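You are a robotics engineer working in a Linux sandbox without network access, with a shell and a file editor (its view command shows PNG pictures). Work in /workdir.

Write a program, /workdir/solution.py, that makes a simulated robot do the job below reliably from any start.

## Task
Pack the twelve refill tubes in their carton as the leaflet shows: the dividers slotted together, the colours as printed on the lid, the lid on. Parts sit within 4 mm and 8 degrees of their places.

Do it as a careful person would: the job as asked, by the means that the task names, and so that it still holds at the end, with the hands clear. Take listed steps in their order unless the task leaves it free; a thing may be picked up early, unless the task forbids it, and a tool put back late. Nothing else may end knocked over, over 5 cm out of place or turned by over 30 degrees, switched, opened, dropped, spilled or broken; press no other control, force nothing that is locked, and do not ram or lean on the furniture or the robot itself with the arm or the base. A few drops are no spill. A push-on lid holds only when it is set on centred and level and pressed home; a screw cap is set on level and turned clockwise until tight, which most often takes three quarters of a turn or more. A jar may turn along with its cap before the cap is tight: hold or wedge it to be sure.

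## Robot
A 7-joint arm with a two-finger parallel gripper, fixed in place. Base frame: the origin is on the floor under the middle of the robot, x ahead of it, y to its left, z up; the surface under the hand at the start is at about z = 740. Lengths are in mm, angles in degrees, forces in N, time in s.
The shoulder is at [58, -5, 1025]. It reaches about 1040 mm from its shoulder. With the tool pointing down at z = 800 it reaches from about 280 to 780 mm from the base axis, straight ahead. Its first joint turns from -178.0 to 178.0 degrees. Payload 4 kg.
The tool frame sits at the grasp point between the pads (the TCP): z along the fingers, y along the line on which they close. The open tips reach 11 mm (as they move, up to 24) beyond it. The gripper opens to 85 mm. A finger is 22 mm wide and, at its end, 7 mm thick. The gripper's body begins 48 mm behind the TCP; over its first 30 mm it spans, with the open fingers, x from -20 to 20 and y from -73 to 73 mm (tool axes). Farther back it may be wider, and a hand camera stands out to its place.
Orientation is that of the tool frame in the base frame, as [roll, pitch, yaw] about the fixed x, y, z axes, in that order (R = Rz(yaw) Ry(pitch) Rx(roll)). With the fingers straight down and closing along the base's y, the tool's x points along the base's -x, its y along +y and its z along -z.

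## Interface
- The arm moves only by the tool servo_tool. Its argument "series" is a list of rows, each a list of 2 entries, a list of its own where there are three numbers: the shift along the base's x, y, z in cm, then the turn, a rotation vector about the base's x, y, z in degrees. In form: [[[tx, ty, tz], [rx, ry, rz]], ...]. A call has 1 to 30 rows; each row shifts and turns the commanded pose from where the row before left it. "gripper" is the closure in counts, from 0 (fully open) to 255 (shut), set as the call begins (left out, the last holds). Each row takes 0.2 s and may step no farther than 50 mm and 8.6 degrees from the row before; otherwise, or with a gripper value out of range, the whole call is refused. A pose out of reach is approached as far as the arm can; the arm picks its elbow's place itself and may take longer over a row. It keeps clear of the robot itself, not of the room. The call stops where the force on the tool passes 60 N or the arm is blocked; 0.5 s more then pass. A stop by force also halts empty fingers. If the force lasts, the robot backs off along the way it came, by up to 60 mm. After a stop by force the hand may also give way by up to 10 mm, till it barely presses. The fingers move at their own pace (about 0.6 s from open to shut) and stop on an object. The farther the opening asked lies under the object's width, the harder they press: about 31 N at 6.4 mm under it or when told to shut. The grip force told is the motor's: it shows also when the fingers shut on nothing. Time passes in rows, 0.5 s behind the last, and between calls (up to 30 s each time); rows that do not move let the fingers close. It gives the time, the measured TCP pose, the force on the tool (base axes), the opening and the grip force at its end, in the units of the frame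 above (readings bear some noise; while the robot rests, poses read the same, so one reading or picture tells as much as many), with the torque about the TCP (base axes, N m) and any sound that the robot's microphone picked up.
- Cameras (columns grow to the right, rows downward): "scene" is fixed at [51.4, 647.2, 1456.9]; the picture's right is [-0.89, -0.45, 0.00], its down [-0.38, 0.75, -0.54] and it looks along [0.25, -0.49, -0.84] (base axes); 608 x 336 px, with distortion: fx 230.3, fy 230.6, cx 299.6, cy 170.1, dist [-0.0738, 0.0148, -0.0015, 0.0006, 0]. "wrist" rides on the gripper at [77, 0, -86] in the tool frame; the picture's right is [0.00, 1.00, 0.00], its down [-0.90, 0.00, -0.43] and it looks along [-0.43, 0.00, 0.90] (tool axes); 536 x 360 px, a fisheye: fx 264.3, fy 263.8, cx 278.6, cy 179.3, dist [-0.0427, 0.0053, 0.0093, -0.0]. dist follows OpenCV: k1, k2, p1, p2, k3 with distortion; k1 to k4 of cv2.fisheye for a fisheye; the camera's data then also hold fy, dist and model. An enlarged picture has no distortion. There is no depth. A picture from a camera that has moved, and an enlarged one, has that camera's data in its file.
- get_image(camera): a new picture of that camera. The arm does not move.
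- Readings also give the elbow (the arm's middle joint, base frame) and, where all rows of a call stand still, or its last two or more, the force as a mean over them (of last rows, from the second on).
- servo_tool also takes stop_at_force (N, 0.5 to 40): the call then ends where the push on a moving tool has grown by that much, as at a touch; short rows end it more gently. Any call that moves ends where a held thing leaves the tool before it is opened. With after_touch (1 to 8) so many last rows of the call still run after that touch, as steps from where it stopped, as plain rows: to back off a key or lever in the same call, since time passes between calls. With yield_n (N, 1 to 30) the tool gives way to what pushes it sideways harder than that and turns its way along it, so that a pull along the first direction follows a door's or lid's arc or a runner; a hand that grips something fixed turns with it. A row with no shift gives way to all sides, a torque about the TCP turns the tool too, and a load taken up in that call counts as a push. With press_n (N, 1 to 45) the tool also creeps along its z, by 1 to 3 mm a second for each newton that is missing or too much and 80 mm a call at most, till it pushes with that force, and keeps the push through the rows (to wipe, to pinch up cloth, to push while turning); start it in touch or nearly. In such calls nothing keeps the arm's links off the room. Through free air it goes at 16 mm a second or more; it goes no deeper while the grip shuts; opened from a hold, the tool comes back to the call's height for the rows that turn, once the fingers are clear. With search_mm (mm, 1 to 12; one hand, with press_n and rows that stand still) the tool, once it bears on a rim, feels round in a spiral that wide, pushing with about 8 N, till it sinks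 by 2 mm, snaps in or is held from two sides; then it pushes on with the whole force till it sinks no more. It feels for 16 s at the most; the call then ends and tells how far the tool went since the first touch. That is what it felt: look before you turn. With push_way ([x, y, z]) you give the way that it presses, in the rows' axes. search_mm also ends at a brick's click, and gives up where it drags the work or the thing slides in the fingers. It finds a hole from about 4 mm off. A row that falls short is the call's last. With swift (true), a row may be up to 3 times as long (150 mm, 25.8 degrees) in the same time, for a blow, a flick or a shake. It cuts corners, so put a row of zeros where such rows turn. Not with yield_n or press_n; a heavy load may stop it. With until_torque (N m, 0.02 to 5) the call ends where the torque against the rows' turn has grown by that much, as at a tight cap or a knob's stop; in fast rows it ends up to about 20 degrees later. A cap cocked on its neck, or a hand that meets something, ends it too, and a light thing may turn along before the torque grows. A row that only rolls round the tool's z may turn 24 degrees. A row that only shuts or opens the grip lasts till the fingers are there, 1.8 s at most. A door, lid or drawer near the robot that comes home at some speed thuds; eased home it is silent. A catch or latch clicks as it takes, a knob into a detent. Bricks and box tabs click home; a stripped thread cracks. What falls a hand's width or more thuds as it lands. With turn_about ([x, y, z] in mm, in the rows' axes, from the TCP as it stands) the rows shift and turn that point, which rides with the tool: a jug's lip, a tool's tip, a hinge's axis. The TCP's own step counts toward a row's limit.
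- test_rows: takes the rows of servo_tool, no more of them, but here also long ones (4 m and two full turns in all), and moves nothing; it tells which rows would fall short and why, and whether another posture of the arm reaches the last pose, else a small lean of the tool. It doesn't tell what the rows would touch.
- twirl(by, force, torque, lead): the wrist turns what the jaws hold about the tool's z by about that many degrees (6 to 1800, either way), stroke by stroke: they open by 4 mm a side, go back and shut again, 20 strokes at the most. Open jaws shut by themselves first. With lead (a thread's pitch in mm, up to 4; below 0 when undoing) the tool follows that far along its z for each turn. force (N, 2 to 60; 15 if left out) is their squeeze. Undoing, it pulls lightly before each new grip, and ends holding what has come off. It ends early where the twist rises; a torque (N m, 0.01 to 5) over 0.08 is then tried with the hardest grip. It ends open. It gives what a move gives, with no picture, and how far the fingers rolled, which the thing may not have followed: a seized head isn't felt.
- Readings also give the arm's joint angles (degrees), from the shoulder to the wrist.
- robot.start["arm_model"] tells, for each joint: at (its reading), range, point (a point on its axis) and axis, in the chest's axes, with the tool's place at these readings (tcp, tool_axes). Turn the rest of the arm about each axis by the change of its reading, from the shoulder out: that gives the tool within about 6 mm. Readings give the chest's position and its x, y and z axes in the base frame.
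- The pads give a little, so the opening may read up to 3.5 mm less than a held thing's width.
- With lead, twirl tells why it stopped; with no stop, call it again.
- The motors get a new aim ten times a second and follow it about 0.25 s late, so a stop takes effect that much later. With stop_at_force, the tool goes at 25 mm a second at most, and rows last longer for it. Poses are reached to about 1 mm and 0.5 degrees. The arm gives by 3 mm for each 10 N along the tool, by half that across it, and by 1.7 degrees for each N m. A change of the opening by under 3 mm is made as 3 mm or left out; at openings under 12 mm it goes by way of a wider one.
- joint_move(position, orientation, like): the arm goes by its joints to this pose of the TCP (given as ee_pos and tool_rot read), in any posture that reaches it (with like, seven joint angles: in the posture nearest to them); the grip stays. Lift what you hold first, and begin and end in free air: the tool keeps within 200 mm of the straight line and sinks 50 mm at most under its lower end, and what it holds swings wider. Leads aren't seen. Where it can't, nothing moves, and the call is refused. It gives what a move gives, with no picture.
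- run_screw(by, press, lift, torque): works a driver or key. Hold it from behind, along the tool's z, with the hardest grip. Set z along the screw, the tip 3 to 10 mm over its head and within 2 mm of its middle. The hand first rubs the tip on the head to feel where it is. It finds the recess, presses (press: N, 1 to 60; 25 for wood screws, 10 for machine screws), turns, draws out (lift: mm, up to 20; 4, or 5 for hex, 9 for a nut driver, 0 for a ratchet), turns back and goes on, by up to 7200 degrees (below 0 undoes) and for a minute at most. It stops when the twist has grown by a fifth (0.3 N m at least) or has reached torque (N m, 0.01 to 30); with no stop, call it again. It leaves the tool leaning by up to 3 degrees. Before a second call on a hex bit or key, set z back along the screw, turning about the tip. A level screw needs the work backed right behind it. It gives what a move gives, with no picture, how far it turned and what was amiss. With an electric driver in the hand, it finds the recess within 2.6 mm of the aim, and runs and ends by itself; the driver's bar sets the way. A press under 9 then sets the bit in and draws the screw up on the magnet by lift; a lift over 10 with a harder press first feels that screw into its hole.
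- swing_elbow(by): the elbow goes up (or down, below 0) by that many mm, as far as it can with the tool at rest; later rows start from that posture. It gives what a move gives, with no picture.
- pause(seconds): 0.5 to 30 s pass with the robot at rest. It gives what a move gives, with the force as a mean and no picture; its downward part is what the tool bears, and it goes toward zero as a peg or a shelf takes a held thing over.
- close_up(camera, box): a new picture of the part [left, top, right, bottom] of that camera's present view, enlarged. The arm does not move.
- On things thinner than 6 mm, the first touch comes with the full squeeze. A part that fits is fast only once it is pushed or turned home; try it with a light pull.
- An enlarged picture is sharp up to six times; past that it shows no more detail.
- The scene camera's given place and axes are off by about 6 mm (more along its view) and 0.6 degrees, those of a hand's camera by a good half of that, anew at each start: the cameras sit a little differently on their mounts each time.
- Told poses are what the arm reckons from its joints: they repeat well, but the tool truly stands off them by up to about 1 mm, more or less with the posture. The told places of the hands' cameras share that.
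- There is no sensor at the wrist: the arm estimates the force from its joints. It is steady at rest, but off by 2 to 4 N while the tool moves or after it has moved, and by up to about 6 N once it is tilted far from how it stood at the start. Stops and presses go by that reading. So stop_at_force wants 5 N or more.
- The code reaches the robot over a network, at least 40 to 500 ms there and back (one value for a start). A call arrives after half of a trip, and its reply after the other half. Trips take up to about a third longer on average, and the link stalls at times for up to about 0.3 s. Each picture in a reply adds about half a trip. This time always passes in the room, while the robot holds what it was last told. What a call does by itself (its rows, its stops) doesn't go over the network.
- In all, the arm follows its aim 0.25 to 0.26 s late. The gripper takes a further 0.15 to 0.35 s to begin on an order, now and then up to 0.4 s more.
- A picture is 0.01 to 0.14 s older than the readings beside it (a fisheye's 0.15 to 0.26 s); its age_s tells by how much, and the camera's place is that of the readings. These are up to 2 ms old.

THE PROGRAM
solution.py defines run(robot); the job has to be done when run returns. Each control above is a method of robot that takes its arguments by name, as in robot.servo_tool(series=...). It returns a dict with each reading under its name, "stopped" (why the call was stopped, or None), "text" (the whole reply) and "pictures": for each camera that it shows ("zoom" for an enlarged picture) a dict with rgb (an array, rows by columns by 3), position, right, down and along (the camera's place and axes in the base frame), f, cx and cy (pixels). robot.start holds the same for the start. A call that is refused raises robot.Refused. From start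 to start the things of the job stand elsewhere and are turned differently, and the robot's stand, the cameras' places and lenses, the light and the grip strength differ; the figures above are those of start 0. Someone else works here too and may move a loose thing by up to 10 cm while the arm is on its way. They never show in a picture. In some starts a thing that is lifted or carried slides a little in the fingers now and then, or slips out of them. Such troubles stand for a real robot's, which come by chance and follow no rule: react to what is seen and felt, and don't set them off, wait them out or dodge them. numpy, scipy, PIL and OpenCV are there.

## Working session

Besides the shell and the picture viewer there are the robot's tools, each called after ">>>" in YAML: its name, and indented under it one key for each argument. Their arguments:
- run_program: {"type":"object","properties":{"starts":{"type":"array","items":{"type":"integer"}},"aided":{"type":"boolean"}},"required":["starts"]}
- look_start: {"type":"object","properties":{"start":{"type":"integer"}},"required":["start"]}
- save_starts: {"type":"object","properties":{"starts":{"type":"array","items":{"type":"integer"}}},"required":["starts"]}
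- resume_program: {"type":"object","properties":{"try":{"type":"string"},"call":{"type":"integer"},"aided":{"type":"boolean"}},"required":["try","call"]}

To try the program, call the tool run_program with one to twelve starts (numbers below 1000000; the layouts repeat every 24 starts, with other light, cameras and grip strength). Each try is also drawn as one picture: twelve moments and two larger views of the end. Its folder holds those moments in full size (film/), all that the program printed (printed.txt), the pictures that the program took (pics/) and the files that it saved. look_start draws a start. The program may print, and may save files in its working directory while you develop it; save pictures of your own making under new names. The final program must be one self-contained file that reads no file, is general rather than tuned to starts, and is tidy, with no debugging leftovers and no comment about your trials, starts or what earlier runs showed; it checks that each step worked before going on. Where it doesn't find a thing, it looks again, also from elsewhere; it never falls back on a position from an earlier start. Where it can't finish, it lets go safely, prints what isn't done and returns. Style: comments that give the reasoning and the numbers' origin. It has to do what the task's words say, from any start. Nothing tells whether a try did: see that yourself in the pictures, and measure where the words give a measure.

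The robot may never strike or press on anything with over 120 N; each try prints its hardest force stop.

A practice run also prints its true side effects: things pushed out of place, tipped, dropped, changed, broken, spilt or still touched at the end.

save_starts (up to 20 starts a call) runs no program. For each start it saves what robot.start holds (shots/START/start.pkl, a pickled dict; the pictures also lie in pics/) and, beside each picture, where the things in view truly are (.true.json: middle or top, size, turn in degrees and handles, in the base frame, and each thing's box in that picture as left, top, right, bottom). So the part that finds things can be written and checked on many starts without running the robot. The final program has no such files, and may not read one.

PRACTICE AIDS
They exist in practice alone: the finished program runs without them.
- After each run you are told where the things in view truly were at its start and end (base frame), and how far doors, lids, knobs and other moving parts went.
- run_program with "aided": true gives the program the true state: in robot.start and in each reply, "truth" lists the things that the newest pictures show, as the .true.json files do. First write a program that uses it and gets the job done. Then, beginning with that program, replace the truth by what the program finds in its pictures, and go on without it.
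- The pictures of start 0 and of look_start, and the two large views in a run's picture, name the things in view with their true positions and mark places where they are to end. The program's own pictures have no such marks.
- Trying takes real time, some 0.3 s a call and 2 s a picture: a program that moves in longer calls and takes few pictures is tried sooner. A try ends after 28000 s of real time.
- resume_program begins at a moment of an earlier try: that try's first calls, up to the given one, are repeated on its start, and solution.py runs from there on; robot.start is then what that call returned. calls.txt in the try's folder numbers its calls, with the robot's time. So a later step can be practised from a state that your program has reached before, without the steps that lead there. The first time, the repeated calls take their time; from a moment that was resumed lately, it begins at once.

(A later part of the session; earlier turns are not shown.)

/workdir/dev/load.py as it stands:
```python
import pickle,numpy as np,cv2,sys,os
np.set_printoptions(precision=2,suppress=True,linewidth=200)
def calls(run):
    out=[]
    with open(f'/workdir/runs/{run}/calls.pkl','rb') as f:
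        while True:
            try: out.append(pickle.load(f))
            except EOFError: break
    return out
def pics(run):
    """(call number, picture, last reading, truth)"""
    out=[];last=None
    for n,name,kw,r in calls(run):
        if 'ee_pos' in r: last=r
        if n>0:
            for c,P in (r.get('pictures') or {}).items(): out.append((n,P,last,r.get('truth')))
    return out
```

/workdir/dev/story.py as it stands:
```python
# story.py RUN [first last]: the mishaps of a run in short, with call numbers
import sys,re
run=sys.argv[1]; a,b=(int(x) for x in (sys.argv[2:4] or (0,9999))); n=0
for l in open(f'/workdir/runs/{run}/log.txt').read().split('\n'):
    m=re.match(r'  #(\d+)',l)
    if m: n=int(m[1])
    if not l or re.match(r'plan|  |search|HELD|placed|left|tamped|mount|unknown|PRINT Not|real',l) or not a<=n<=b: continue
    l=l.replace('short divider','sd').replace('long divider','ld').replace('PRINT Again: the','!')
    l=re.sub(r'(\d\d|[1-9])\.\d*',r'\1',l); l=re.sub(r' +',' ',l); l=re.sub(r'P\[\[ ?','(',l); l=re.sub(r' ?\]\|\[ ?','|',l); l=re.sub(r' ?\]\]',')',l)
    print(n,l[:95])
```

>>> run_program:
  starts: [124,125,126,127,128,129,130,131,132,133,134,135]
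  aided: true

```text
start 124: the program ran to its end; ended at 595 s after 311 calls; force stops 0; side effects: none; picture: runs/062_start124/film.png
truly, at the start (base frame, mm): tube carton middle [314.0, 519.0, 775.0], turned 39.0 degrees; short divider middle [35.0, 663.0, 770.0], turned 47.0 degrees; short divider middle [58.0, 641.0, 770.0], turned 47.0 degrees; short divider middle [82.0, 620.0, 770.0], turned 47.0 degrees; short divider middle [105.0, 598.0, 770.0], turned 47.0 degrees; short divider middle [129.0, 576.0, 770.0], turned 47.0 degrees; long divider middle [133.0, 710.0, 770.0], turned -48.0 degrees; red refill tube middle [488.0, 217.0, 770.0], turned 41.0 degrees; blue refill tube middle [808.0, 396.0, 770.0], turned -51.0 degrees; yellow refill tube middle [552.0, 186.0, 770.0], turned -19.0 degrees; yellow refill tube middle [650.0, 157.0, 770.0], turned 139.0 degrees; red refill tube middle [479.0, 489.0, 770.0], turned 55.0 degrees; blue refill tube middle [452.0, 389.0, 770.0], turned -17.0 degrees; blue refill tube middle [593.0, 245.0, 770.0], turned 35.0 degrees; red refill tube middle [572.0, 389.0, 770.0], turned -78.0 degrees; yellow refill tube middle [546.0, 275.0, 770.0], turned 143.0 degrees
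truly, at the end (base frame, mm): tube carton middle [315.0, 520.0, 775.0], turned 39.0 degrees; short divider middle [383.0, 575.0, 763.0], turned 130.0 degrees; short divider middle [349.0, 547.0, 763.0], turned 129.0 degrees; short divider middle [315.0, 520.0, 763.0], turned 130.0 degrees; short divider middle [281.0, 491.0, 763.0], turned 129.0 degrees; short divider middle [247.0, 464.0, 763.0], turned 129.0 degrees; long divider middle [315.0, 519.0, 763.0], turned -141.0 degrees; red refill tube middle [386.0, 606.0, 773.0], turned 47.0 degrees; blue refill tube middle [352.0, 577.0, 773.0], turned 68.0 degrees; yellow refill tube middle [345.0, 516.0, 773.0], turned 74.0 degrees; yellow refill tube middle [317.0, 551.0, 773.0], turned -65.0 degrees; red refill tube middle [377.0, 545.0, 773.0], turned 135.0 degrees; blue refill tube middle [215.0, 467.0, 773.0], turned -10.0 degrees; red refill tube middle [245.0, 432.0, 773.0], turned -78.0 degrees; yellow refill tube middle [312.0, 489.0, 773.0], turned -141.0 degrees; yellow refill tube middle [284.0, 523.0, 773.0], turned -128.0 degrees
3 lines; ['Stopped: RECOVERED [1, 1, 1, 1, 1, 1]']

start 125: the program ran to its end; ended at 989 s after 465 calls; force stops 0; side effects: none; picture: runs/062_start125/film.png
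truly, at the start (base frame, mm): tube carton middle [578.0, 160.0, 775.0], turned -83.0 degrees; short divider middle [397.0, 539.0, 770.0], turned -10.0 degrees; short divider middle [391.0, 507.0, 770.0], turned -10.0 degrees; short divider middle [385.0, 476.0, 770.0], turned -10.0 degrees; short divider middle [379.0, 445.0, 770.0], turned -10.0 degrees; short divider middle [373.0, 413.0, 770.0], turned -10.0 degrees; long divider middle [496.0, 469.0, 770.0], turned -81.0 degrees; red refill tube middle [327.0, -106.0, 770.0], turned -176.0 degrees; blue refill tube middle [513.0, -247.0, 770.0], turned 4.0 degrees; yellow refill tube middle [654.0, -257.0, 770.0], turned 115.0 degrees; yellow refill tube middle [330.0, -271.0, 770.0], turned -76.0 degrees; red refill tube middle [378.0, -48.0, 770.0], turned -41.0 degrees; blue refill tube middle [483.0, -86.0, 770.0], turned -100.0 degrees; blue refill tube middle [566.0, -150.0, 770.0], turned 49.0 degrees; red refill tube middle [371.0, -192.0, 770.0], turned 103.0 degrees; yellow refill tube middle [383.0, 157.0, 770.0], turned 157.0 degrees
truly, at the end (base frame, mm): tube carton middle [581.0, 159.0, 775.0], turned -83.0 degrees; short divider middle [570.0, 246.0, 763.0], turned 7.0 degrees; short divider middle [575.0, 202.0, 763.0], turned 7.0 degrees; short divider middle [581.0, 158.0, 763.0], turned 7.0 degrees; short divider middle [586.0, 115.0, 763.0], turned 7.0 degrees; short divider middle [592.0, 71.0, 763.0], turned 7.0 degrees; long divider middle [581.0, 158.0, 763.0], turned -83.0 degrees; red refill tube middle [546.0, 266.0, 773.0], turned 133.0 degrees; blue refill tube middle [572.0, 46.0, 773.0], turned -41.0 degrees; yellow refill tube middle [605.0, 139.0, 773.0], turned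 102.0 degrees; yellow refill tube middle [556.0, 177.0, 773.0], turned -11.0 degrees; red refill tube middle [568.0, 90.0, 773.0], turned -21.0 degrees; blue refill tube middle [589.0, 272.0, 773.0], turned 7.0 degrees; blue refill tube middle [552.0, 221.0, 773.0], turned 74.0 degrees; red refill tube middle [594.0, 226.0, 773.0], turned 30.0 degrees; yellow refill tube middle [562.0, 135.0, 773.0], turned 145.0 degrees
5 lines; ['Stopped: RECOVERED [1, 1, 1, 1, 1, 1]']

start 126: the program ran to its end; ended at 717 s after 323 calls; force stops 0; side effects: none; picture: runs/062_start126/film.png
truly, at the start (base frame, mm): tube carton middle [232.0, 496.0, 775.0], turned -43.0 degrees; short divider middle [-74.0, 620.0, 770.0], turned 41.0 degrees; short divider middle [-53.0, 596.0, 770.0], turned 41.0 degrees; short divider middle [-32.0, 572.0, 770.0], turned 41.0 degrees; short divider middle [-11.0, 548.0, 770.0], turned 41.0 degrees; short divider middle [10.0, 524.0, 770.0], turned 41.0 degrees; long divider middle [-6.0, 697.0, 770.0], turned -43.0 degrees; red refill tube middle [553.0, 255.0, 770.0], turned 144.0 degrees; blue refill tube middle [426.0, 306.0, 770.0], turned -40.0 degrees; yellow refill tube middle [585.0, 195.0, 770.0], turned 41.0 degrees; yellow refill tube middle [428.0, 103.0, 770.0], turned 70.0 degrees; red refill tube middle [374.0, 182.0, 770.0], turned -60.0 degrees; blue refill tube middle [103.0, 452.0, 770.0], turned 135.0 degrees; blue refill tube middle [283.0, 307.0, 770.0], turned -171.0 degrees; red refill tube middle [504.0, 215.0, 770.0], turned -25.0 degrees; yellow refill tube middle [310.0, 598.0, 770.0], turned -152.0 degrees
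truly, at the end (base frame, mm): tube carton middle [499.0, 393.0, 775.0], turned -55.0 degrees; short divider middle [449.0, 466.0, 763.0], turned 35.0 degrees; short divider middle [474.0, 430.0, 763.0], turned 34.0 degrees; short divider middle [499.0, 394.0, 763.0], turned 35.0 degrees; short divider middle [524.0, 358.0, 763.0], turned 35.0 degrees; short divider middle [550.0, 321.0, 763.0], turned 35.0 degrees; long divider middle [500.0, 394.0, 763.0], turned -55.0 degrees; red refill tube middle [557.0, 250.0, 770.0], turned 143.0 degrees; blue refill tube middle [426.0, 306.0, 770.0], turned -41.0 degrees; yellow refill tube middle [505.0, 425.0, 773.0], turned 18.0 degrees; yellow refill tube middle [428.0, 103.0, 770.0], turned 70.0 degrees; red refill tube middle [581.0, 314.0, 773.0], turned -126.0 degrees; blue refill tube middle [103.0, 452.0, 770.0], turned 135.0 degrees; blue refill tube middle [283.0, 307.0, 770.0], turned -171.0 degrees; red refill tube middle [504.0, 215.0, 770.0], turned -25.0 degrees; yellow refill tube middle [530.0, 388.0, 773.0], turned -104.0 degrees
5 lines; ['Stopped: RECOVERED [1, 1, 1, 1, 1, 1]']

start 127: the program ran to its end; ended at 362 s after 207 calls; force stops 0; side effects: none; picture: runs/062_start127/film.png
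truly, at the start (base frame, mm): tube carton middle [335.0, 497.0, 775.0], turned -56.0 degrees; short divider middle [32.0, 581.0, 770.0], turned 30.0 degrees; short divider middle [48.0, 553.0, 770.0], turned 30.0 degrees; short divider middle [64.0, 526.0, 770.0], turned 30.0 degrees; short divider middle [81.0, 498.0, 770.0], turned 30.0 degrees; short divider middle [97.0, 471.0, 770.0], turned 30.0 degrees; long divider middle [66.0, 684.0, 770.0], turned -47.0 degrees; red refill tube middle [256.0, 326.0, 770.0], turned -139.0 degrees; blue refill tube middle [617.0, 234.0, 770.0], turned -178.0 degrees; yellow refill tube middle [529.0, 277.0, 770.0], turned -167.0 degrees; yellow refill tube middle [538.0, 385.0, 770.0], turned 29.0 degrees; red refill tube middle [319.0, 211.0, 770.0], turned 108.0 degrees; blue refill tube middle [607.0, 404.0, 770.0], turned -104.0 degrees; blue refill tube middle [332.0, 327.0, 770.0], turned -69.0 degrees; red refill tube middle [445.0, 118.0, 770.0], turned 34.0 degrees; yellow refill tube middle [490.0, 556.0, 770.0], turned -48.0 degrees
truly, at the end (base frame, mm): tube carton middle [335.0, 497.0, 775.0], turned -56.0 degrees; short divider middle [286.0, 570.0, 763.0], turned 34.0 degrees; short divider middle [311.0, 534.0, 763.0], turned 34.0 degrees; short divider middle [336.0, 497.0, 763.0], turned 34.0 degrees; short divider middle [360.0, 460.0, 763.0], turned 34.0 degrees; short divider middle [385.0, 424.0, 763.0], turned 34.0 degrees; long divider middle [335.0, 497.0, 763.0], turned -56.0 degrees; red refill tube middle [256.0, 326.0, 770.0], turned -139.0 degrees; yellow refill tube middle [342.0, 526.0, 773.0], turned -6.0 degrees; blue refill tube middle [332.0, 327.0, 770.0], turned -69.0 degrees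; yellow refill tube middle [366.0, 490.0, 773.0], turned -105.0 degrees; red refill tube middle [321.0, 562.0, 773.0], turned 22.0 degrees; tube carton lid middle [178.0, 811.0, 766.0], turned -50.0 degrees; short divider holder middle [66.0, 523.0, 752.0], turned 28.0 degrees; long divider holder middle [66.0, 684.0, 752.0], turned -48.0 degrees; leaflet middle [529.0, 734.0, 873.0], turned -46.0 degrees
3 lines; ['Stopped: RECOVERED [1, 1, 1, 1, 1, 1]']

start 128: the program ran to its end; ended at 722 s after 351 calls; force stops 0; side effects: none; picture: runs/062_start128/film.png
truly, at the start (base frame, mm): tube carton middle [406.0, 492.0, 775.0], turned -45.0 degrees; short divider middle [80.0, 635.0, 770.0], turned 19.0 degrees; short divider middle [91.0, 605.0, 770.0], turned 19.0 degrees; short divider middle [102.0, 575.0, 770.0], turned 19.0 degrees; short divider middle [112.0, 545.0, 770.0], turned 19.0 degrees; short divider middle [123.0, 515.0, 770.0], turned 19.0 degrees; long divider middle [184.0, 671.0, 770.0], turned -47.0 degrees; red refill tube middle [505.0, 546.0, 770.0], turned 155.0 degrees; blue refill tube middle [504.0, 147.0, 770.0], turned 178.0 degrees; yellow refill tube middle [307.0, 419.0, 770.0], turned -172.0 degrees; yellow refill tube middle [601.0, 75.0, 770.0], turned -77.0 degrees; red refill tube middle [259.0, 377.0, 770.0], turned 58.0 degrees; blue refill tube middle [679.0, 284.0, 770.0], turned 156.0 degrees; blue refill tube middle [438.0, 301.0, 770.0], turned -49.0 degrees; red refill tube middle [586.0, 284.0, 770.0], turned 18.0 degrees; yellow refill tube middle [532.0, 234.0, 770.0], turned 8.0 degrees
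truly, at the end (base frame, mm): tube carton middle [405.0, 495.0, 775.0], turned -45.0 degrees; short divider middle [343.0, 557.0, 763.0], turned 46.0 degrees; short divider middle [374.0, 526.0, 763.0], turned 45.0 degrees; short divider middle [405.0, 495.0, 763.0], turned 45.0 degrees; short divider middle [436.0, 464.0, 763.0], turned 45.0 degrees; short divider middle [468.0, 433.0, 763.0], turned 45.0 degrees; long divider middle [405.0, 495.0, 763.0], turned -45.0 degrees; red refill tube middle [436.0, 432.0, 773.0], turned 9.0 degrees; blue refill tube middle [343.0, 588.0, 773.0], turned -73.0 degrees; yellow refill tube middle [405.0, 464.0, 773.0], turned -174.0 degrees; yellow refill tube middle [406.0, 526.0, 773.0], turned -49.0 degrees; red refill tube middle [499.0, 433.0, 773.0], turned 112.0 degrees; blue refill tube middle [468.0, 464.0, 773.0], turned 140.0 degrees; blue refill tube middle [469.0, 403.0, 773.0], turned 38.0 degrees; red refill tube middle [586.0, 284.0, 770.0], turned 18.0 degrees; yellow refill tube middle [374.0, 494.0, 773.0], turned -52.0 degrees
4 lines; ['Stopped: RECOVERED [1, 1, 1, 1, 1, 1]']

start 129: the program ran to its end; ended at 701 s after 356 calls; force stops 0; side effects: none; picture: runs/062_start129/film.png
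truly, at the start (base frame, mm): tube carton middle [446.0, 541.0, 775.0], turned -50.0 degrees; short divider middle [81.0, 624.0, 770.0], turned 68.0 degrees; short divider middle [110.0, 613.0, 770.0], turned 68.0 degrees; short divider middle [140.0, 601.0, 770.0], turned 68.0 degrees; short divider middle [170.0, 589.0, 770.0], turned 68.0 degrees; short divider middle [200.0, 577.0, 770.0], turned 68.0 degrees; long divider middle [204.0, 704.0, 770.0], turned -39.0 degrees; red refill tube middle [659.0, 211.0, 770.0], turned -43.0 degrees; blue refill tube middle [652.0, 322.0, 770.0], turned 125.0 degrees; yellow refill tube middle [659.0, 422.0, 770.0], turned 164.0 degrees; yellow refill tube middle [713.0, 253.0, 770.0], turned -100.0 degrees; red refill tube middle [395.0, 404.0, 770.0], turned 138.0 degrees; blue refill tube middle [308.0, 363.0, 770.0], turned -62.0 degrees; blue refill tube middle [540.0, 328.0, 770.0], turned -38.0 degrees; red refill tube middle [562.0, 130.0, 770.0], turned 16.0 degrees; yellow refill tube middle [422.0, 275.0, 770.0], turned -98.0 degrees
truly, at the end (base frame, mm): tube carton middle [445.0, 543.0, 775.0], turned -51.0 degrees; short divider middle [390.0, 612.0, 763.0], turned 39.0 degrees; short divider middle [417.0, 578.0, 763.0], turned 39.0 degrees; short divider middle [445.0, 544.0, 763.0], turned 40.0 degrees; short divider middle [473.0, 510.0, 763.0], turned 40.0 degrees; short divider middle [501.0, 476.0, 763.0], turned 39.0 degrees; long divider middle [445.0, 544.0, 763.0], turned -51.0 degrees; red refill tube middle [419.0, 609.0, 773.0], turned -34.0 degrees; blue refill tube middle [652.0, 322.0, 770.0], turned 125.0 degrees; yellow refill tube middle [475.0, 542.0, 773.0], turned 122.0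 degrees; yellow refill tube middle [449.0, 574.0, 773.0], turned -88.0 degrees; red refill tube middle [395.0, 404.0, 770.0], turned 138.0 degrees; blue refill tube middle [393.0, 643.0, 773.0], turned -53.0 degrees; blue refill tube middle [498.0, 445.0, 773.0], turned -113.0 degrees; red refill tube middle [532.0, 473.0, 773.0], turned 129.0 degrees; yellow refill tube middle [442.0, 513.0, 773.0], turned -85.0 degrees
3 lines; ['Stopped: RECOVERED [1, 1, 1, 1, 1, 1]']

start 130: the program ran to its end; ended at 299 s after 147 calls; force stops 0; side effects: none; picture: runs/062_start130/film.png
truly, at the start (base frame, mm): tube carton middle [413.0, 473.0, 775.0], turned -105.0 degrees; short divider middle [33.0, 642.0, 770.0], turned 42.0 degrees; short divider middle [54.0, 618.0, 770.0], turned 42.0 degrees; short divider middle [76.0, 594.0, 770.0], turned 42.0 degrees; short divider middle [97.0, 571.0, 770.0], turned 42.0 degrees; short divider middle [119.0, 547.0, 770.0], turned 42.0 degrees; long divider middle [166.0, 666.0, 770.0], turned -43.0 degrees; red refill tube middle [299.0, 320.0, 770.0], turned 80.0 degrees; blue refill tube middle [709.0, 213.0, 770.0], turned 106.0 degrees; yellow refill tube middle [543.0, 216.0, 770.0], turned 20.0 degrees; yellow refill tube middle [615.0, 397.0, 770.0], turned 38.0 degrees; red refill tube middle [795.0, 380.0, 770.0], turned 4.0 degrees; blue refill tube middle [557.0, 371.0, 770.0], turned 109.0 degrees; blue refill tube middle [743.0, 72.0, 770.0], turned 174.0 degrees; red refill tube middle [603.0, 170.0, 770.0], turned -21.0 degrees; yellow refill tube middle [729.0, 291.0, 770.0], turned 77.0 degrees
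truly, at the end (base frame, mm): tube carton middle [413.0, 475.0, 775.0], turned -105.0 degrees; short divider middle [437.0, 560.0, 763.0], turned -15.0 degrees; short divider middle [426.0, 517.0, 763.0], turned -15.0 degrees; short divider middle [414.0, 475.0, 763.0], turned -15.0 degrees; short divider middle [402.0, 433.0, 763.0], turned -15.0 degrees; short divider middle [390.0, 390.0, 763.0], turned -15.0 degrees; long divider middle [414.0, 475.0, 763.0], turned -105.0 degrees; red refill tube middle [406.0, 362.0, 773.0], turned 97.0 degrees; blue refill tube middle [709.0, 213.0, 770.0], turned 106.0 degrees; yellow refill tube middle [543.0, 216.0, 770.0], turned 20.0 degrees; yellow refill tube middle [615.0, 397.0, 770.0], turned 38.0 degrees; red refill tube middle [795.0, 380.0, 770.0], turned 4.0 degrees; blue refill tube middle [557.0, 371.0, 770.0], turned 109.0 degrees; blue refill tube middle [743.0, 72.0, 770.0], turned 174.0 degrees; red refill tube middle [603.0, 170.0, 770.0], turned -21.0 degrees; yellow refill tube middle [729.0, 291.0, 770.0], turned 77.0 degrees
3 lines; ['Stopped: RECOVERED [1, 1, 1, 1, 1, 1]']

start 131: the program ran to its end; ended at 724 s after 365 calls; force stops 0; side effects: none; picture: runs/062_start131/film.png
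truly, at the start (base frame, mm): tube carton middle [359.0, 405.0, 775.0], turned -46.0 degrees; short divider middle [-39.0, 571.0, 770.0], turned 43.0 degrees; short divider middle [-17.0, 548.0, 770.0], turned 43.0 degrees; short divider middle [5.0, 525.0, 770.0], turned 43.0 degrees; short divider middle [27.0, 501.0, 770.0], turned 43.0 degrees; short divider middle [49.0, 478.0, 770.0], turned 43.0 degrees; long divider middle [62.0, 602.0, 770.0], turned -40.0 degrees; red refill tube middle [524.0, 139.0, 770.0], turned -174.0 degrees; blue refill tube middle [319.0, 209.0, 770.0], turned -31.0 degrees; yellow refill tube middle [224.0, 407.0, 770.0], turned -46.0 degrees; yellow refill tube middle [515.0, 16.0, 770.0], turned -4.0 degrees; red refill tube middle [613.0, 219.0, 770.0], turned -86.0 degrees; blue refill tube middle [274.0, 255.0, 770.0], turned 50.0 degrees; blue refill tube middle [464.0, 448.0, 770.0], turned -12.0 degrees; red refill tube middle [517.0, 238.0, 770.0], turned -114.0 degrees; yellow refill tube middle [644.0, 289.0, 770.0], turned -138.0 degrees
truly, at the end (base frame, mm): tube carton middle [360.0, 408.0, 775.0], turned -46.0 degrees; short divider middle [299.0, 471.0, 763.0], turned 44.0 degrees; short divider middle [330.0, 439.0, 763.0], turned 44.0 degrees; short divider middle [360.0, 408.0, 763.0], turned 44.0 degrees; short divider middle [391.0, 376.0, 763.0], turned 44.0 degrees; short divider middle [421.0, 345.0, 763.0], turned 44.0 degrees; long divider middle [360.0, 408.0, 763.0], turned -46.0 degrees; red refill tube middle [389.0, 345.0, 773.0], turned -146.0 degrees; blue refill tube middle [298.0, 502.0, 773.0], turned 53.0 degrees; yellow refill tube middle [359.0, 377.0, 773.0], turned -64.0 degrees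; yellow refill tube middle [361.0, 440.0, 773.0], turned -31.0 degrees; red refill tube middle [267.0, 472.0, 773.0], turned -111.0 degrees; blue refill tube middle [421.0, 313.0, 773.0], turned 124.0 degrees; blue refill tube middle [422.0, 378.0, 773.0], turned -49.0 degrees; red refill tube middle [330.0, 469.0, 773.0], turned -139.0 degrees; yellow refill tube middle [392.0, 409.0, 773.0], turned -167.0 degrees
3 lines; ['Stopped: RECOVERED [1, 1, 1, 1, 1, 1]']

start 132: the program ran to its end; ended at 494 s after 242 calls; force stops 0; side effects: none; picture: runs/062_start132/film.png
truly, at the start (base frame, mm): tube carton middle [437.0, 413.0, 775.0], turned -47.0 degrees; short divider middle [94.0, 551.0, 770.0], turned 34.0 degrees; short divider middle [112.0, 525.0, 770.0], turned 34.0 degrees; short divider middle [130.0, 498.0, 770.0], turned 34.0 degrees; short divider middle [148.0, 472.0, 770.0], turned 34.0 degrees; short divider middle [166.0, 445.0, 770.0], turned 34.0 degrees; long divider middle [185.0, 601.0, 770.0], turned -47.0 degrees; red refill tube middle [448.0, 561.0, 770.0], turned -65.0 degrees; blue refill tube middle [593.0, 261.0, 770.0], turned 108.0 degrees; yellow refill tube middle [236.0, 325.0, 770.0], turned -115.0 degrees; yellow refill tube middle [784.0, 88.0, 770.0], turned -166.0 degrees; red refill tube middle [621.0, 190.0, 770.0], turned 14.0 degrees; blue refill tube middle [539.0, 483.0, 770.0], turned 68.0 degrees; blue refill tube middle [370.0, 199.0, 770.0], turned -25.0 degrees; red refill tube middle [619.0, 400.0, 770.0], turned 35.0 degrees; yellow refill tube middle [274.0, 437.0, 770.0], turned 172.0 degrees
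truly, at the end (base frame, mm): tube carton middle [438.0, 416.0, 775.0], turned -47.0 degrees; short divider middle [378.0, 481.0, 763.0], turned 43.0 degrees; short divider middle [408.0, 449.0, 763.0], turned 44.0 degrees; short divider middle [439.0, 417.0, 763.0], turned 44.0 degrees; short divider middle [469.0, 385.0, 763.0], turned 43.0 degrees; short divider middle [499.0, 353.0, 763.0], turned 43.0 degrees; long divider middle [438.0, 417.0, 763.0], turned -47.0 degrees; red refill tube middle [409.0, 480.0, 773.0], turned -109.0 degrees; blue refill tube middle [593.0, 261.0, 770.0], turned 108.0 degrees; yellow refill tube middle [236.0, 325.0, 770.0], turned -115.0 degrees; yellow refill tube middle [470.0, 417.0, 773.0], turned -169.0 degrees; red refill tube middle [621.0, 190.0, 770.0], turned 14.0 degrees; blue refill tube middle [500.0, 385.0, 773.0], turned 71.0 degrees; blue refill tube middle [370.0, 199.0, 770.0], turned -25.0 degrees; red refill tube middle [554.0, 435.0, 770.0], turned 20.0 degrees; yellow refill tube middle [439.0, 447.0, 773.0], turned 126.0 degrees
5 lines; ['Stopped: RECOVERED [1, 1, 1, 1, 1, 1]']

start 133: the program ran to its end; ended at 397 s after 219 calls; force stops 0; side effects: none; picture: runs/062_start133/film.png
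truly, at the start (base frame, mm): tube carton middle [346.0, 582.0, 775.0], turned -54.0 degrees; short divider middle [-80.0, 689.0, 770.0], turned 42.0 degrees; short divider middle [-59.0, 665.0, 770.0], turned 42.0 degrees; short divider middle [-37.0, 641.0, 770.0], turned 42.0 degrees; short divider middle [-16.0, 617.0, 770.0], turned 42.0 degrees; short divider middle [5.0, 593.0, 770.0], turned 42.0 degrees; long divider middle [85.0, 656.0, 770.0], turned -34.0 degrees; red refill tube middle [363.0, 388.0, 770.0], turned -134.0 degrees; blue refill tube middle [389.0, 323.0, 770.0], turned -52.0 degrees; yellow refill tube middle [691.0, 411.0, 770.0], turned -17.0 degrees; yellow refill tube middle [533.0, 130.0, 770.0], turned -84.0 degrees; red refill tube middle [588.0, 404.0, 770.0], turned 161.0 degrees; blue refill tube middle [478.0, 424.0, 770.0], turned 93.0 degrees; blue refill tube middle [651.0, 289.0, 770.0], turned 32.0 degrees; red refill tube middle [247.0, 341.0, 770.0], turned -151.0 degrees; yellow refill tube middle [467.0, 212.0, 770.0], turned 130.0 degrees
truly, at the end (base frame, mm): tube carton middle [347.0, 581.0, 775.0], turned -54.0 degrees; short divider middle [296.0, 653.0, 763.0], turned 36.0 degrees; short divider middle [321.0, 617.0, 763.0], turned 36.0 degrees; short divider middle [347.0, 581.0, 763.0], turned 35.0 degrees; short divider middle [372.0, 545.0, 763.0], turned 35.0 degrees; short divider middle [398.0, 510.0, 763.0], turned 36.0 degrees; long divider middle [347.0, 581.0, 763.0], turned -54.0 degrees; red refill tube middle [363.0, 388.0, 770.0], turned -134.0 degrees; blue refill tube middle [389.0, 323.0, 770.0], turned -52.0 degrees; yellow refill tube middle [377.0, 577.0, 773.0], turned -50.0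 degrees; yellow refill tube middle [533.0, 130.0, 770.0], turned -84.0 degrees; red refill tube middle [327.0, 646.0, 773.0], turned 111.0 degrees; blue refill tube middle [478.0, 424.0, 770.0], turned 93.0 degrees; blue refill tube middle [403.0, 541.0, 773.0], turned -3.0 degrees; red refill tube middle [429.0, 505.0, 773.0], turned -82.0 degrees; yellow refill tube middle [467.0, 212.0, 770.0], turned 130.0 degrees
3 lines; ['Stopped: RECOVERED [1, 1, 1, 1, 1, 1]']

start 134: the program ran to its end; ended at 508 s after 226 calls; force stops 0; side effects: none; picture: runs/062_start134/film.png
truly, at the start (base frame, mm): tube carton middle [722.0, 186.0, 775.0], turned -91.0 degrees; short divider middle [487.0, 587.0, 770.0], turned 3.0 degrees; short divider middle [489.0, 555.0, 770.0], turned 3.0 degrees; short divider middle [491.0, 523.0, 770.0], turned 3.0 degrees; short divider middle [492.0, 491.0, 770.0], turned 3.0 degrees; short divider middle [494.0, 459.0, 770.0], turned 3.0 degrees; long divider middle [586.0, 448.0, 770.0], turned -90.0 degrees; red refill tube middle [578.0, -54.0, 770.0], turned 88.0 degrees; blue refill tube middle [706.0, -193.0, 770.0], turned 60.0 degrees; yellow refill tube middle [591.0, 117.0, 770.0], turned 24.0 degrees; yellow refill tube middle [669.0, 12.0, 770.0], turned -81.0 degrees; red refill tube middle [444.0, 45.0, 770.0], turned 86.0 degrees; blue refill tube middle [570.0, -315.0, 770.0], turned 133.0 degrees; blue refill tube middle [502.0, -131.0, 770.0], turned 98.0 degrees; red refill tube middle [590.0, 23.0, 770.0], turned -179.0 degrees; yellow refill tube middle [632.0, -241.0, 770.0], turned -31.0 degrees
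truly, at the end (base frame, mm): tube carton middle [722.0, 185.0, 775.0], turned -92.0 degrees; short divider middle [724.0, 273.0, 763.0], turned -2.0 degrees; short divider middle [723.0, 229.0, 763.0], turned -2.0 degrees; short divider middle [722.0, 185.0, 763.0], turned -2.0 degrees; short divider middle [720.0, 141.0, 763.0], turned -2.0 degrees; short divider middle [720.0, 97.0, 763.0], turned -2.0 degrees; long divider middle [722.0, 186.0, 763.0], turned -92.0 degrees; red refill tube middle [578.0, -54.0, 770.0], turned 88.0 degrees; blue refill tube middle [706.0, -193.0, 770.0], turned 60.0 degrees; yellow refill tube middle [591.0, 117.0, 770.0], turned 24.0 degrees; yellow refill tube middle [669.0, 12.0, 770.0], turned -81.0 degrees; red refill tube middle [740.0, 74.0, 773.0], turned -54.0 degrees; blue refill tube middle [570.0, -315.0, 770.0], turned 133.0 degrees; blue refill tube middle [502.0, -131.0, 770.0], turned 98.0 degrees; red refill tube middle [590.0, 23.0, 770.0], turned -179.0 degrees; yellow refill tube middle [632.0, -241.0, 770.0], turned -31.0 degrees
4 lines; ['Stopped: RECOVERED [1, 1, 1, 1, 1, 1]']

start 135: the program ran to its end; ended at 981 s after 483 calls; force stops 0; side effects: tc tube9 on the floor; picture: runs/062_start135/film.png
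truly, at the start (base frame, mm): tube carton middle [335.0, 505.0, 775.0], turned -42.0 degrees; short divider middle [17.0, 572.0, 770.0], turned 54.0 degrees; short divider middle [43.0, 553.0, 770.0], turned 54.0 degrees; short divider middle [69.0, 534.0, 770.0], turned 54.0 degrees; short divider middle [95.0, 516.0, 770.0], turned 54.0 degrees; short divider middle [121.0, 497.0, 770.0], turned 54.0 degrees; long divider middle [53.0, 698.0, 770.0], turned -51.0 degrees; red refill tube middle [516.0, 379.0, 770.0], turned -107.0 degrees; blue refill tube middle [506.0, 189.0, 770.0], turned -67.0 degrees; yellow refill tube middle [653.0, 143.0, 770.0], turned 50.0 degrees; yellow refill tube middle [488.0, 323.0, 770.0], turned 125.0 degrees; red refill tube middle [265.0, 417.0, 770.0], turned -11.0 degrees; blue refill tube middle [243.0, 303.0, 770.0], turned 138.0 degrees; blue refill tube middle [496.0, 485.0, 770.0], turned -11.0 degrees; red refill tube middle [640.0, 309.0, 770.0], turned 20.0 degrees; yellow refill tube middle [383.0, 306.0, 770.0], turned -160.0 degrees
truly, at the end (base frame, mm): tube carton middle [336.0, 506.0, 775.0], turned -43.0 degrees; short divider middle [271.0, 565.0, 763.0], turned 47.0 degrees; short divider middle [304.0, 536.0, 763.0], turned 47.0 degrees; short divider middle [336.0, 506.0, 763.0], turned 47.0 degrees; short divider middle [369.0, 476.0, 763.0], turned 47.0 degrees; short divider middle [401.0, 446.0, 763.0], turned 47.0 degrees; long divider middle [337.0, 506.0, 763.0], turned -42.0 degrees; red refill tube middle [519.0, 380.0, 770.0], turned -105.0 degrees; blue refill tube middle [402.0, 416.0, 773.0], turned -157.0 degrees; yellow refill tube middle [367.0, 507.0, 773.0], turned 82.0 degrees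; yellow refill tube middle [335.0, 539.0, 773.0], turned 98.0 degrees; red refill tube middle [433.0, 447.0, 773.0], turned 57.0 degrees; blue refill tube middle [270.0, 597.0, 773.0], turned -141.0 degrees; blue refill tube middle [399.0, 477.0, 773.0], turned -55.0 degrees; red refill tube middle [303.0, 566.0, 773.0], turned -1.0 degrees; yellow refill tube middle [337.0, 474.0, 773.0], turned -144.0 degrees
4 lines; ['Stopped: the yellow tube was not found']
```

```bash
cd /workdir; ls; wc -l src/*.py; ls runs | tail -30; cd dev; python3 story.py 062_start126 | grep -v 'has left' | cut -c1-200 | tail -70
```

```text
__pycache__
dev
exp
pics
runs
shots
solution.py
src
src_v1
src_v2
src_v3
src_v4
src_v5
src_v6
start0
tmp
    19 src/a_head.py
    23 src/b_const.py
    98 src/c_geom.py
    41 src/c_hand.py
    66 src/d_view.py
    64 src/e_sight.py
   190 src/f_fit.py
   194 src/g_things.py
   130 src/h_arm.py
   780 src/i_parts.py
   296 src/j_bench.py
   492 src/k_job.py
  2393 total
055_start104
056_start109
057_start111
058_start112
058_start113
058_start114
058_start115
058_start116
058_start117
058_start118
058_start119
058_start120
058_start121
058_start122
058_start123
059_start112
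060_start121
061_start122
062_start124
062_start125
062_start126
062_start127
062_start128
062_start129
062_start130
062_start131
062_start132
062_start133
062_start134
062_start135
20 TAKE sd (10 524 790|0. 0. 41) True
40 TAKE sd (-10 548 790|0. 0. 41) True
53 ! sd missed its place, 53 mm short of home
53 SET DOWN sd (517 366 780|0. 0. 30) 0.00
68 hunt sd (519 370 836|-6 11 29) 0.37
74 hunt sd (517 370 835|-6 -10 -151) 0.37
74 fallen (517 369 835|-4 7 29) [40 32 11 12] [46 69 11 15] 0.81
74 TAKE sd (517 369 835|-4 7 29) False
81 SET DOWN sd (637 46 780|0. 0. 0.) 0.00
88 TAKE sd (638 46 780|0. 0. -0.1) True
104 TAKE sd (-31 572 790|0. 0. 41) True
120 TAKE sd (-52 596 790|0. 0. 41) True
136 TAKE sd (-73 620 790|0. 0. 41) True
152 TAKE ld (-5 696 790|0. 0. -42) True
172 TAKE red tube (322 242 770|0. 0. 0.) True
181 DROP red tube
183 ! red tube slipped out of the fingers
191 hunt red tube (367 312 758|-47 82 60) 0.83
197 hunt red tube (366 312 758|-60 73 40) 0.88
197 fallen (365 313 755|-61 69 43) [53 36 41] [54 54 42] 0.93
197 TAKE red tube (365 313 756|-53 78 53) False
205 SET DOWN red tube (357 366 756|124 6 -124) 0.00
219 hunt red tube (359 365 760|-130 -32 105) 0.74
225 hunt red tube (358 365 763|106 -21 -109) 0.75
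225 fallen (357 365 756|111 -17 -110) [56 34 39] [56 52 42] 0.74
225 TAKE red tube (357 365 756|123 6 -125) False
232 SET DOWN red tube (637 46 770|0. 0. 100) 0.00
239 TAKE red tube (373 181 770|0. 0. 0.) True
255 TAKE blue tube (599 429 770|0. 0. 0.) True
271 TAKE yellow tube (310 597 770|0. 0. 0.) True
274 ! yellow tube was not where it had been seen
274 TAKE yellow tube (361 606 770|0. 0. 0.) True
289 TAKE yellow tube (585 194 770|0. 0. 0.) True
305 TAKE red tube (638 47 770|0. 0. 180) True
321 PRINT Stopped: RECOVERED [1, 1, 1, 1, 1, 1]
323 PRINT 5 lines; ['Stopped: RECOVERED [1, 1, 1, 1, 1, 1]']
```

```bash
cd /workdir; ls runs/062_start126 runs/062_start126/film | head -40; cat dev/tr.py; grep -n -i 'carton' runs/062_start126/log.txt | cut -c1-200 | head -30
```

```text
runs/062_start126:
calls.pkl
calls.txt
film
film.png
log.txt
pics
printed.txt
solution.py

runs/062_start126/film:
00_0s.png
01_24s.png
02_73s.png
03_96s.png
04_125s.png
05_163s.png
06_222s.png
07_277s.png
08_345s.png
09_439s.png
10_587s.png
11_717s.png
# tr.py RUN name n1 n2: true poses of things of that name in the pictures between these calls, when they change
from load import *
run,name,a,b=sys.argv[1],sys.argv[2],int(sys.argv[3]),int(sys.argv[4])
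old=set()
for n,P,last,T in pics(run):
    if a<=n<=b:
        now=['%s(%d,%d,%d y%d t%d z%d-%d)'%(('holder' if 'holder' in t['name'] else ''),*t['centre'],t['yaw'],t['tilt'],*t['foot_top_z']) for t in T or [] if name in t['name']]
        new=[x for x in now if x not in old]; old|=set(now)
        if new: print(n,*new)
3:search carton P[[236.8 492.9 740. ]|[  0.    0.  137.5]] 0.62
4:  fit carton [ 4.21  1.23 -6.13] [ 0.    0.   -0.74] [43 31 24 22] [43 31 24 24] True
64:  fit carton [-0.22 -0.45  0.  ] [0.   0.   0.02] [38 22 24 24] [43 22 24 24] True
69:  fit carton [-0.4  -0.26  0.  ] [0.   0.   0.09] [33 11 10 10] [35 11 10 10] True
97:  fit carton [-0.33  1.38  0.  ] [ 0.    0.   -0.61] [25 15 24 24] [43 15 24 24] True
116:search carton P[[494.  395.5 740. ]|[  0.   0. 125.]] 0.60
117:  fit carton [0. 0. 0.] [0. 0. 0.] [0 0 0 0] [43 37 24 24] False
118:  fit carton [-0.88  0.05  0.  ] [ 0.   0.  -0.2] [38 43 24 24] [43 43 24 24] True
180:  fit carton [-4.13 -2.82  0.  ] [ 0.    0.   -0.08] [38 17 24 24] [43 19 24 24] True
185:  fit carton [-1.02 -0.49  0.  ] [0.   0.   0.03] [31  4 11 11] [35  4 11 11] True
207:  fit carton [-0.52 -0.07  0.  ] [0.   0.   0.07] [40 15 24 24] [43 15 24 24] True
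212:  fit carton [-0.61 -0.01  0.  ] [ 0.    0.   -0.01] [32  0 12 19] [37  0 13 19] True
234:  fit carton [-0.22  0.12  0.  ] [ 0.    0.   -0.01] [31 15 24 24] [43 15 24 24] True
239:  fit carton [-0.43  0.03  0.  ] [ 0.    0.   -0.13] [31  4  3 11] [31  4  4 11] True
261:  fit carton [-0.2   0.01  0.  ] [ 0.    0.   -0.14] [36 22 24 24] [43 22 24 24] True
266:  fit carton [0.71 0.04 0.  ] [ 0.    0.   -0.04] [24  7  0  9] [24  7  0  9] True
289:  fit carton [ 0.28 -0.39  0.  ] [ 0.    0.   -0.02] [28 28  0  0] [28 28  0  0] False
293:  fit carton [ 0.82 -0.31  0.  ] [0. 0. 0.] [57 60  0 22] [60 60  0 22] True
299:  fit carton [ 0.95 -0.08  0.  ] [ 0.    0.   -0.01] [14 15  0  0] [15 15  0  0] False
329:search carton P[[499. 394. 740.]|[  0.   0. 125.]] 0.58
330:  fit carton [0.44 0.56 0.  ] [0.   0.   0.07] [42 27 24 24] [43 27 24 24] True
331:  fit carton [-0.59  0.79  0.  ] [ 0.    0.   -0.28] [42 27 24 24] [43 27 24 24] True
420:search carton P[[498.3 391.7 740. ]|[  0.   0. 125.]] 0.60
421:  fit carton [0.06 0.08 0.  ] [ 0.    0.   -0.01] [43 30 17 24] [43 30 17 24] True
422:  fit carton [ 0.96 -1.06  0.  ] [ 0.   0.  -0.3] [43 30 17 24] [43 30 17 24] True
508:  fit carton [-0.79 -0.23  0.  ] [ 0.    0.   -0.05] [ 9 10 24  0] [11 10 24  0] True
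513:  fit carton [ 0.47 -0.7   0.  ] [ 0.    0.   -0.12] [ 3  0 13  0] [ 3  1 15  0] False
540:  fit carton [ 0.59 -0.29  0.  ] [0.   0.   0.04] [36  0 21 21] [43  0 21 21] True
545:  fit carton [-0.24  0.22  0.  ] [0.   0.   0.06] [39  0 10 19] [41  0 10 19] True
580:  fit carton [-0.04  0.33  0.  ] [0.   0.   0.03] [33 16 24  0] [36 17 24  0] True
```

```bash
cd /workdir; sed -n 1,4p runs/062_start126/log.txt | cut -c1-200; sed -n 60,135p runs/062_start126/log.txt | cut -c1-170; cd dev; python3 tr.py 062_start126 carton 0 200 | cut -c1-200
```

```text
  #1 servo 24  t6 410.1 313.1 1042.2 | -179 -19 41 F 0 0 1 w 85.2 g0 q 63 9 26 101 -7 50 7 
  #2 get_image wrist
search carton P[[236.8 492.9 740. ]|[  0.    0.  137.5]] 0.62
  fit carton [ 4.21  1.23 -6.13] [ 0.    0.   -0.74] [43 31 24 22] [43 31 24 24] True
  #28 servo 9  t70 10.6 524.1 880.6 | -179 0 41 F 0 0 1 w 2.9 g25 q 93 38 -2 84 1 57 -55 
  #29 servo 10  t73 294.9 434.4 880.3 | -179 0 46 F -1 0 2 w 2.9 g24 q 59 34 -2 91 1 54 -16 
  #30 get_image wrist
HELD 30 short divider P[[295.2 434.7 881.6]|[ 0.1  0.  46.2]]
  fit carton [-0.22 -0.45  0.  ] [0.   0.   0.02] [38 22 24 24] [43 22 24 24] True
  #31 servo 2  t74 296.6 435.4 880.8 | -179 0 46 F -1 0 1 w 2.9 g24 q 59 34 -2 90 1 54 -16 
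  #32 servo 27 stop=8 t79 296.3 435.1 804.5 | -180 0 46 F 0 1 4 w 2.9 g25 q 59 41 -2 94 2 43 -16 stopped in row 22: the force on the tool changed by as much as was asked;
left short divider 0.00 22.8
  #33 get_image wrist
  fit carton [-0.4  -0.26  0.  ] [0.   0.   0.09] [33 11 10 10] [35 11 10 10] True
has left 387 0.0
  #34 servo 1 grip=218 t81 296.5 435.4 804.4 | 179 0 46 F 0 1 2 w 12.0 g0 q 59 41 -2 94 2 44 -16 
  #35 servo 5  t83 296.5 436.0 853.1 | -180 0 46 F 0 0 2 w 12.0 g0 q 59 37 -2 91 2 51 -16 
  #36 servo 1 grip=255 t84 296.5 436.0 852.9 | -180 0 46 F 0 0 2 w 0.00 g24 q 59 37 -2 91 2 51 -16 
  #37 servo 2  t86 293.5 437.6 852.7 | 179 0 46 F 0 -1 2 w 0.00 g24 q 60 36 -2 92 2 50 -17 
  #38 servo 13 stop=15 t89 293.2 437.0 806.7 | -180 0 46 F -1 0 3 w 0.00 g23 q 60 41 -2 94 2 44 -17 
tamped 1.6
  #39 servo 5  t91 293.2 437.6 851.7 | -179 0 46 F 0 1 0 w 0.00 g23 q 59 37 -3 92 2 50 -17 
  #40 get_image wrist
  fit short divider [-0.   -0.48  0.  ] [0.   0.   0.42] [ 2 13] [ 2 14] True
placed [0.   0.48 0.  ]
plan short divider P[[-10.7 548.2 790. ]|[ 0.   0.  41.1]] 0.08 [0. 0. 0.] [ 0.    0.   -1.05]
TAKE short divider P[[-10.7 548.2 790. ]|[ 0.   0.  41.1]] True
  #41 servo 1 grip=203 t92 293.1 437.5 851.4 | -180 0 46 F 0 1 0 w 16.8 g0 q 59 37 -3 92 2 50 -17 
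  #42 servo 12  t96 -10.9 548.2 861.4 | 180 0 41 F 0 0 2 w 16.8 g0 q 96 42 -1 78 1 58 -56 
  #43 get_image wrist
  fit blue tube [ 1.17 -0.36  0.  ] [0. 0. 0.] [19 17 14] [19 17 14] True
  fit short divider [-0.11 -0.02  0.  ] [0. 0. 0.] [14 14  5  5] [14 14  5  5] True
  #44 servo 2  t97 -10.6 548.2 861.7 | -179 0 41 F 0 0 2 w 16.8 g0 q 96 42 -1 78 1 58 -56 
  #45 servo 20 stop=8 t102 -10.4 547.8 788.6 | -179 0 40 F 1 -2 2 w 16.8 g0 q 96 48 -1 82 1 49 -57 
  #46 get_image wrist
  fit short divider [-0.28 -0.28  0.  ] [0.   0.   0.18] [ 8 14  0  5] [ 8 14  0  5] True
  #47 servo 1 grip=255 t104 -10.4 548.0 789.1 | -179 0 40 F 0 -2 2 w 2.9 g25 q 96 48 -1 82 1 49 -57 
  #48 servo 9  t107 -10.3 547.9 881.2 | -179 0 40 F 0 -2 1 w 2.9 g24 q 96 41 -1 77 1 61 -57 
  #49 servo 10  t109 264.7 465.5 881.0 | 179 0 46 F 0 0 1 w 2.9 g24 q 64 36 -2 87 2 56 -21 
  #50 get_image wrist
HELD 50 short divider P[[264.5 465.3 881.9]|[-0.2  0.  46.5]]
  fit carton [-0.33  1.38  0.  ] [ 0.    0.   -0.61] [25 15 24 24] [43 15 24 24] True
  #51 servo 2  t111 263.3 465.7 881.1 | -180 0 46 F 0 0 2 w 2.9 g25 q 64 35 -2 88 2 55 -22 
  #52 servo 27 stop=8 t114 263.9 463.5 835.0 | -179 0 46 F 0 0 3 w 2.9 g24 q 64 39 -2 91 2 49 -21 stopped in row 14: the force on the tool changed by as much as was asked
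left short divider 0.00 52.9
  #53 servo 5  t116 262.7 464.3 881.7 | -179 0 46 F 0 0 1 w 2.9 g24 q 64 35 -3 88 1 55 -21 
PRINT Again: the short divider missed its place, 53 mm short of home
SET DOWN short divider P[[517.8 366.4 780. ]|[ 0.  0. 30.]] 0.00
  #54 servo 10  t119 518.8 365.8 880.8 | 179 0 29 F 1 0 3 w 2.9 g24 q 39 45 1 68 0 65 -8 
  #55 get_image wrist
  fit blue tube [ 0.21 -0.94  0.  ] [0. 0. 0.] [25 11  0] [25 11  0] True
  #56 servo 2  t121 517.4 366.5 880.9 | 179 0 30 F 1 0 3 w 2.9 g25 q 39 45 1 68 0 65 -8 
  #57 servo 27 stop=8 t125 517.7 366.7 833.8 | -179 0 30 F 0 0 2 w 2.9 g24 q 39 48 0 72 0 59 -8 stopped in row 15: the force on the tool changed by as much as was asked; 
left 56.2
  #58 servo 1 grip=218 t126 517.5 366.9 834.2 | -179 0 30 F 0 1 2 w 12.0 g0 q 38 48 0 71 0 59 -8 
  #59 servo 4  t128 517.6 366.8 853.9 | -179 0 30 F 0 0 3 w 12.0 g0 q 38 47 0 70 0 62 -8 
  #60 get_image wrist
  fit short divider [4.61 2.27 0.  ] [0.   0.   7.39] [5 1 0 1] [14 14  5  5] False
  #61 servo 10  t131 264.6 416.2 1041.3 | 179 -18 63 F 0 0 1 w 12.0 g0 q 53 10 -11 99 3 52 -2 
  #62 get_image wrist
search carton P[[494.  395.5 740. ]|[  0.   0. 125.]] 0.60
  fit carton [0. 0. 0.] [0. 0. 0.] [0 0 0 0] [43 37 24 24] False
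  fit carton [-0.88  0.05  0.  ] [ 0.   0.  -0.2] [38 43 24 24] [43 43 24 24] True
  #63 servo 19  t137 522.3 312.5 925.1 | -179 0 -41 F 0 2 0 w 12.0 g0 q 40 39 12 73 -9 68 -68 
  #64 get_image wrist
  #65 servo 16  t142 408.5 278.6 925.9 | 179 -19 38 F 1 2 3 w 12.0 g0 q 33 15 -6 117 4 27 -4 
  #66 get_image wrist
  #67 servo 16  t146 466.2 382.8 923.7 | -179 0 118 F 0 -1 2 w 12.0 g0 q 29 42 -26 71 18 70 63 
  #68 get_image wrist
  fit short divider [-6.95 -2.46  0.  ] [ 0.    0.   -0.83] [0 1 0 0] [14 14  5  5] False
hunt short divider P[[519.6 370.  836.9]|[-6.8 11.1 29.3]] 0.37
  #69 servo 24  t154 521.4 312.6 926.8 | 179 0 -41 F 0 0 1 w 12.0 g0 q 40 39 12 72 -8 69 -68 
  #70 get_image wrist
  #71 servo 16  t159 407.9 279.1 924.9 | -179 -19 38 F 2 -1 1 w 12.0 g0 q 31 15 -8 117 5 27 -4 
  #72 get_image wrist
  #73 servo 16  t163 464.8 383.8 924.9 | 179 0 118 F 0 0 1 w 12.0 g0 q 28 42 -28 72 19 70 61 
  #74 get_image wrist
hunt short divider P[[517.6 370.8 835.1]|[  -6.6  -10.8 -151.1]] 0.37
  fit short divider [0.72 1.52 0.43] [-4.34 -1.08  1.17] [39 29 11 11] [46 69 15 11] False
  fit short divider [1.   1.23 0.56] [-3.83 -0.65  1.8 ] [38 28 11 11] [46 69 15 11] False
2 (232,496,775 y-43 t0 z740-810)
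55 (494,395,775 y-56 t0 z740-810)
60 (496,395,775 y-55 t0 z740-810)
62 (495,396,775 y-55 t0 z740-810)
83 (499,393,775 y-55 t0 z740-810)
101 (500,393,775 y-55 t0 z740-810)
```

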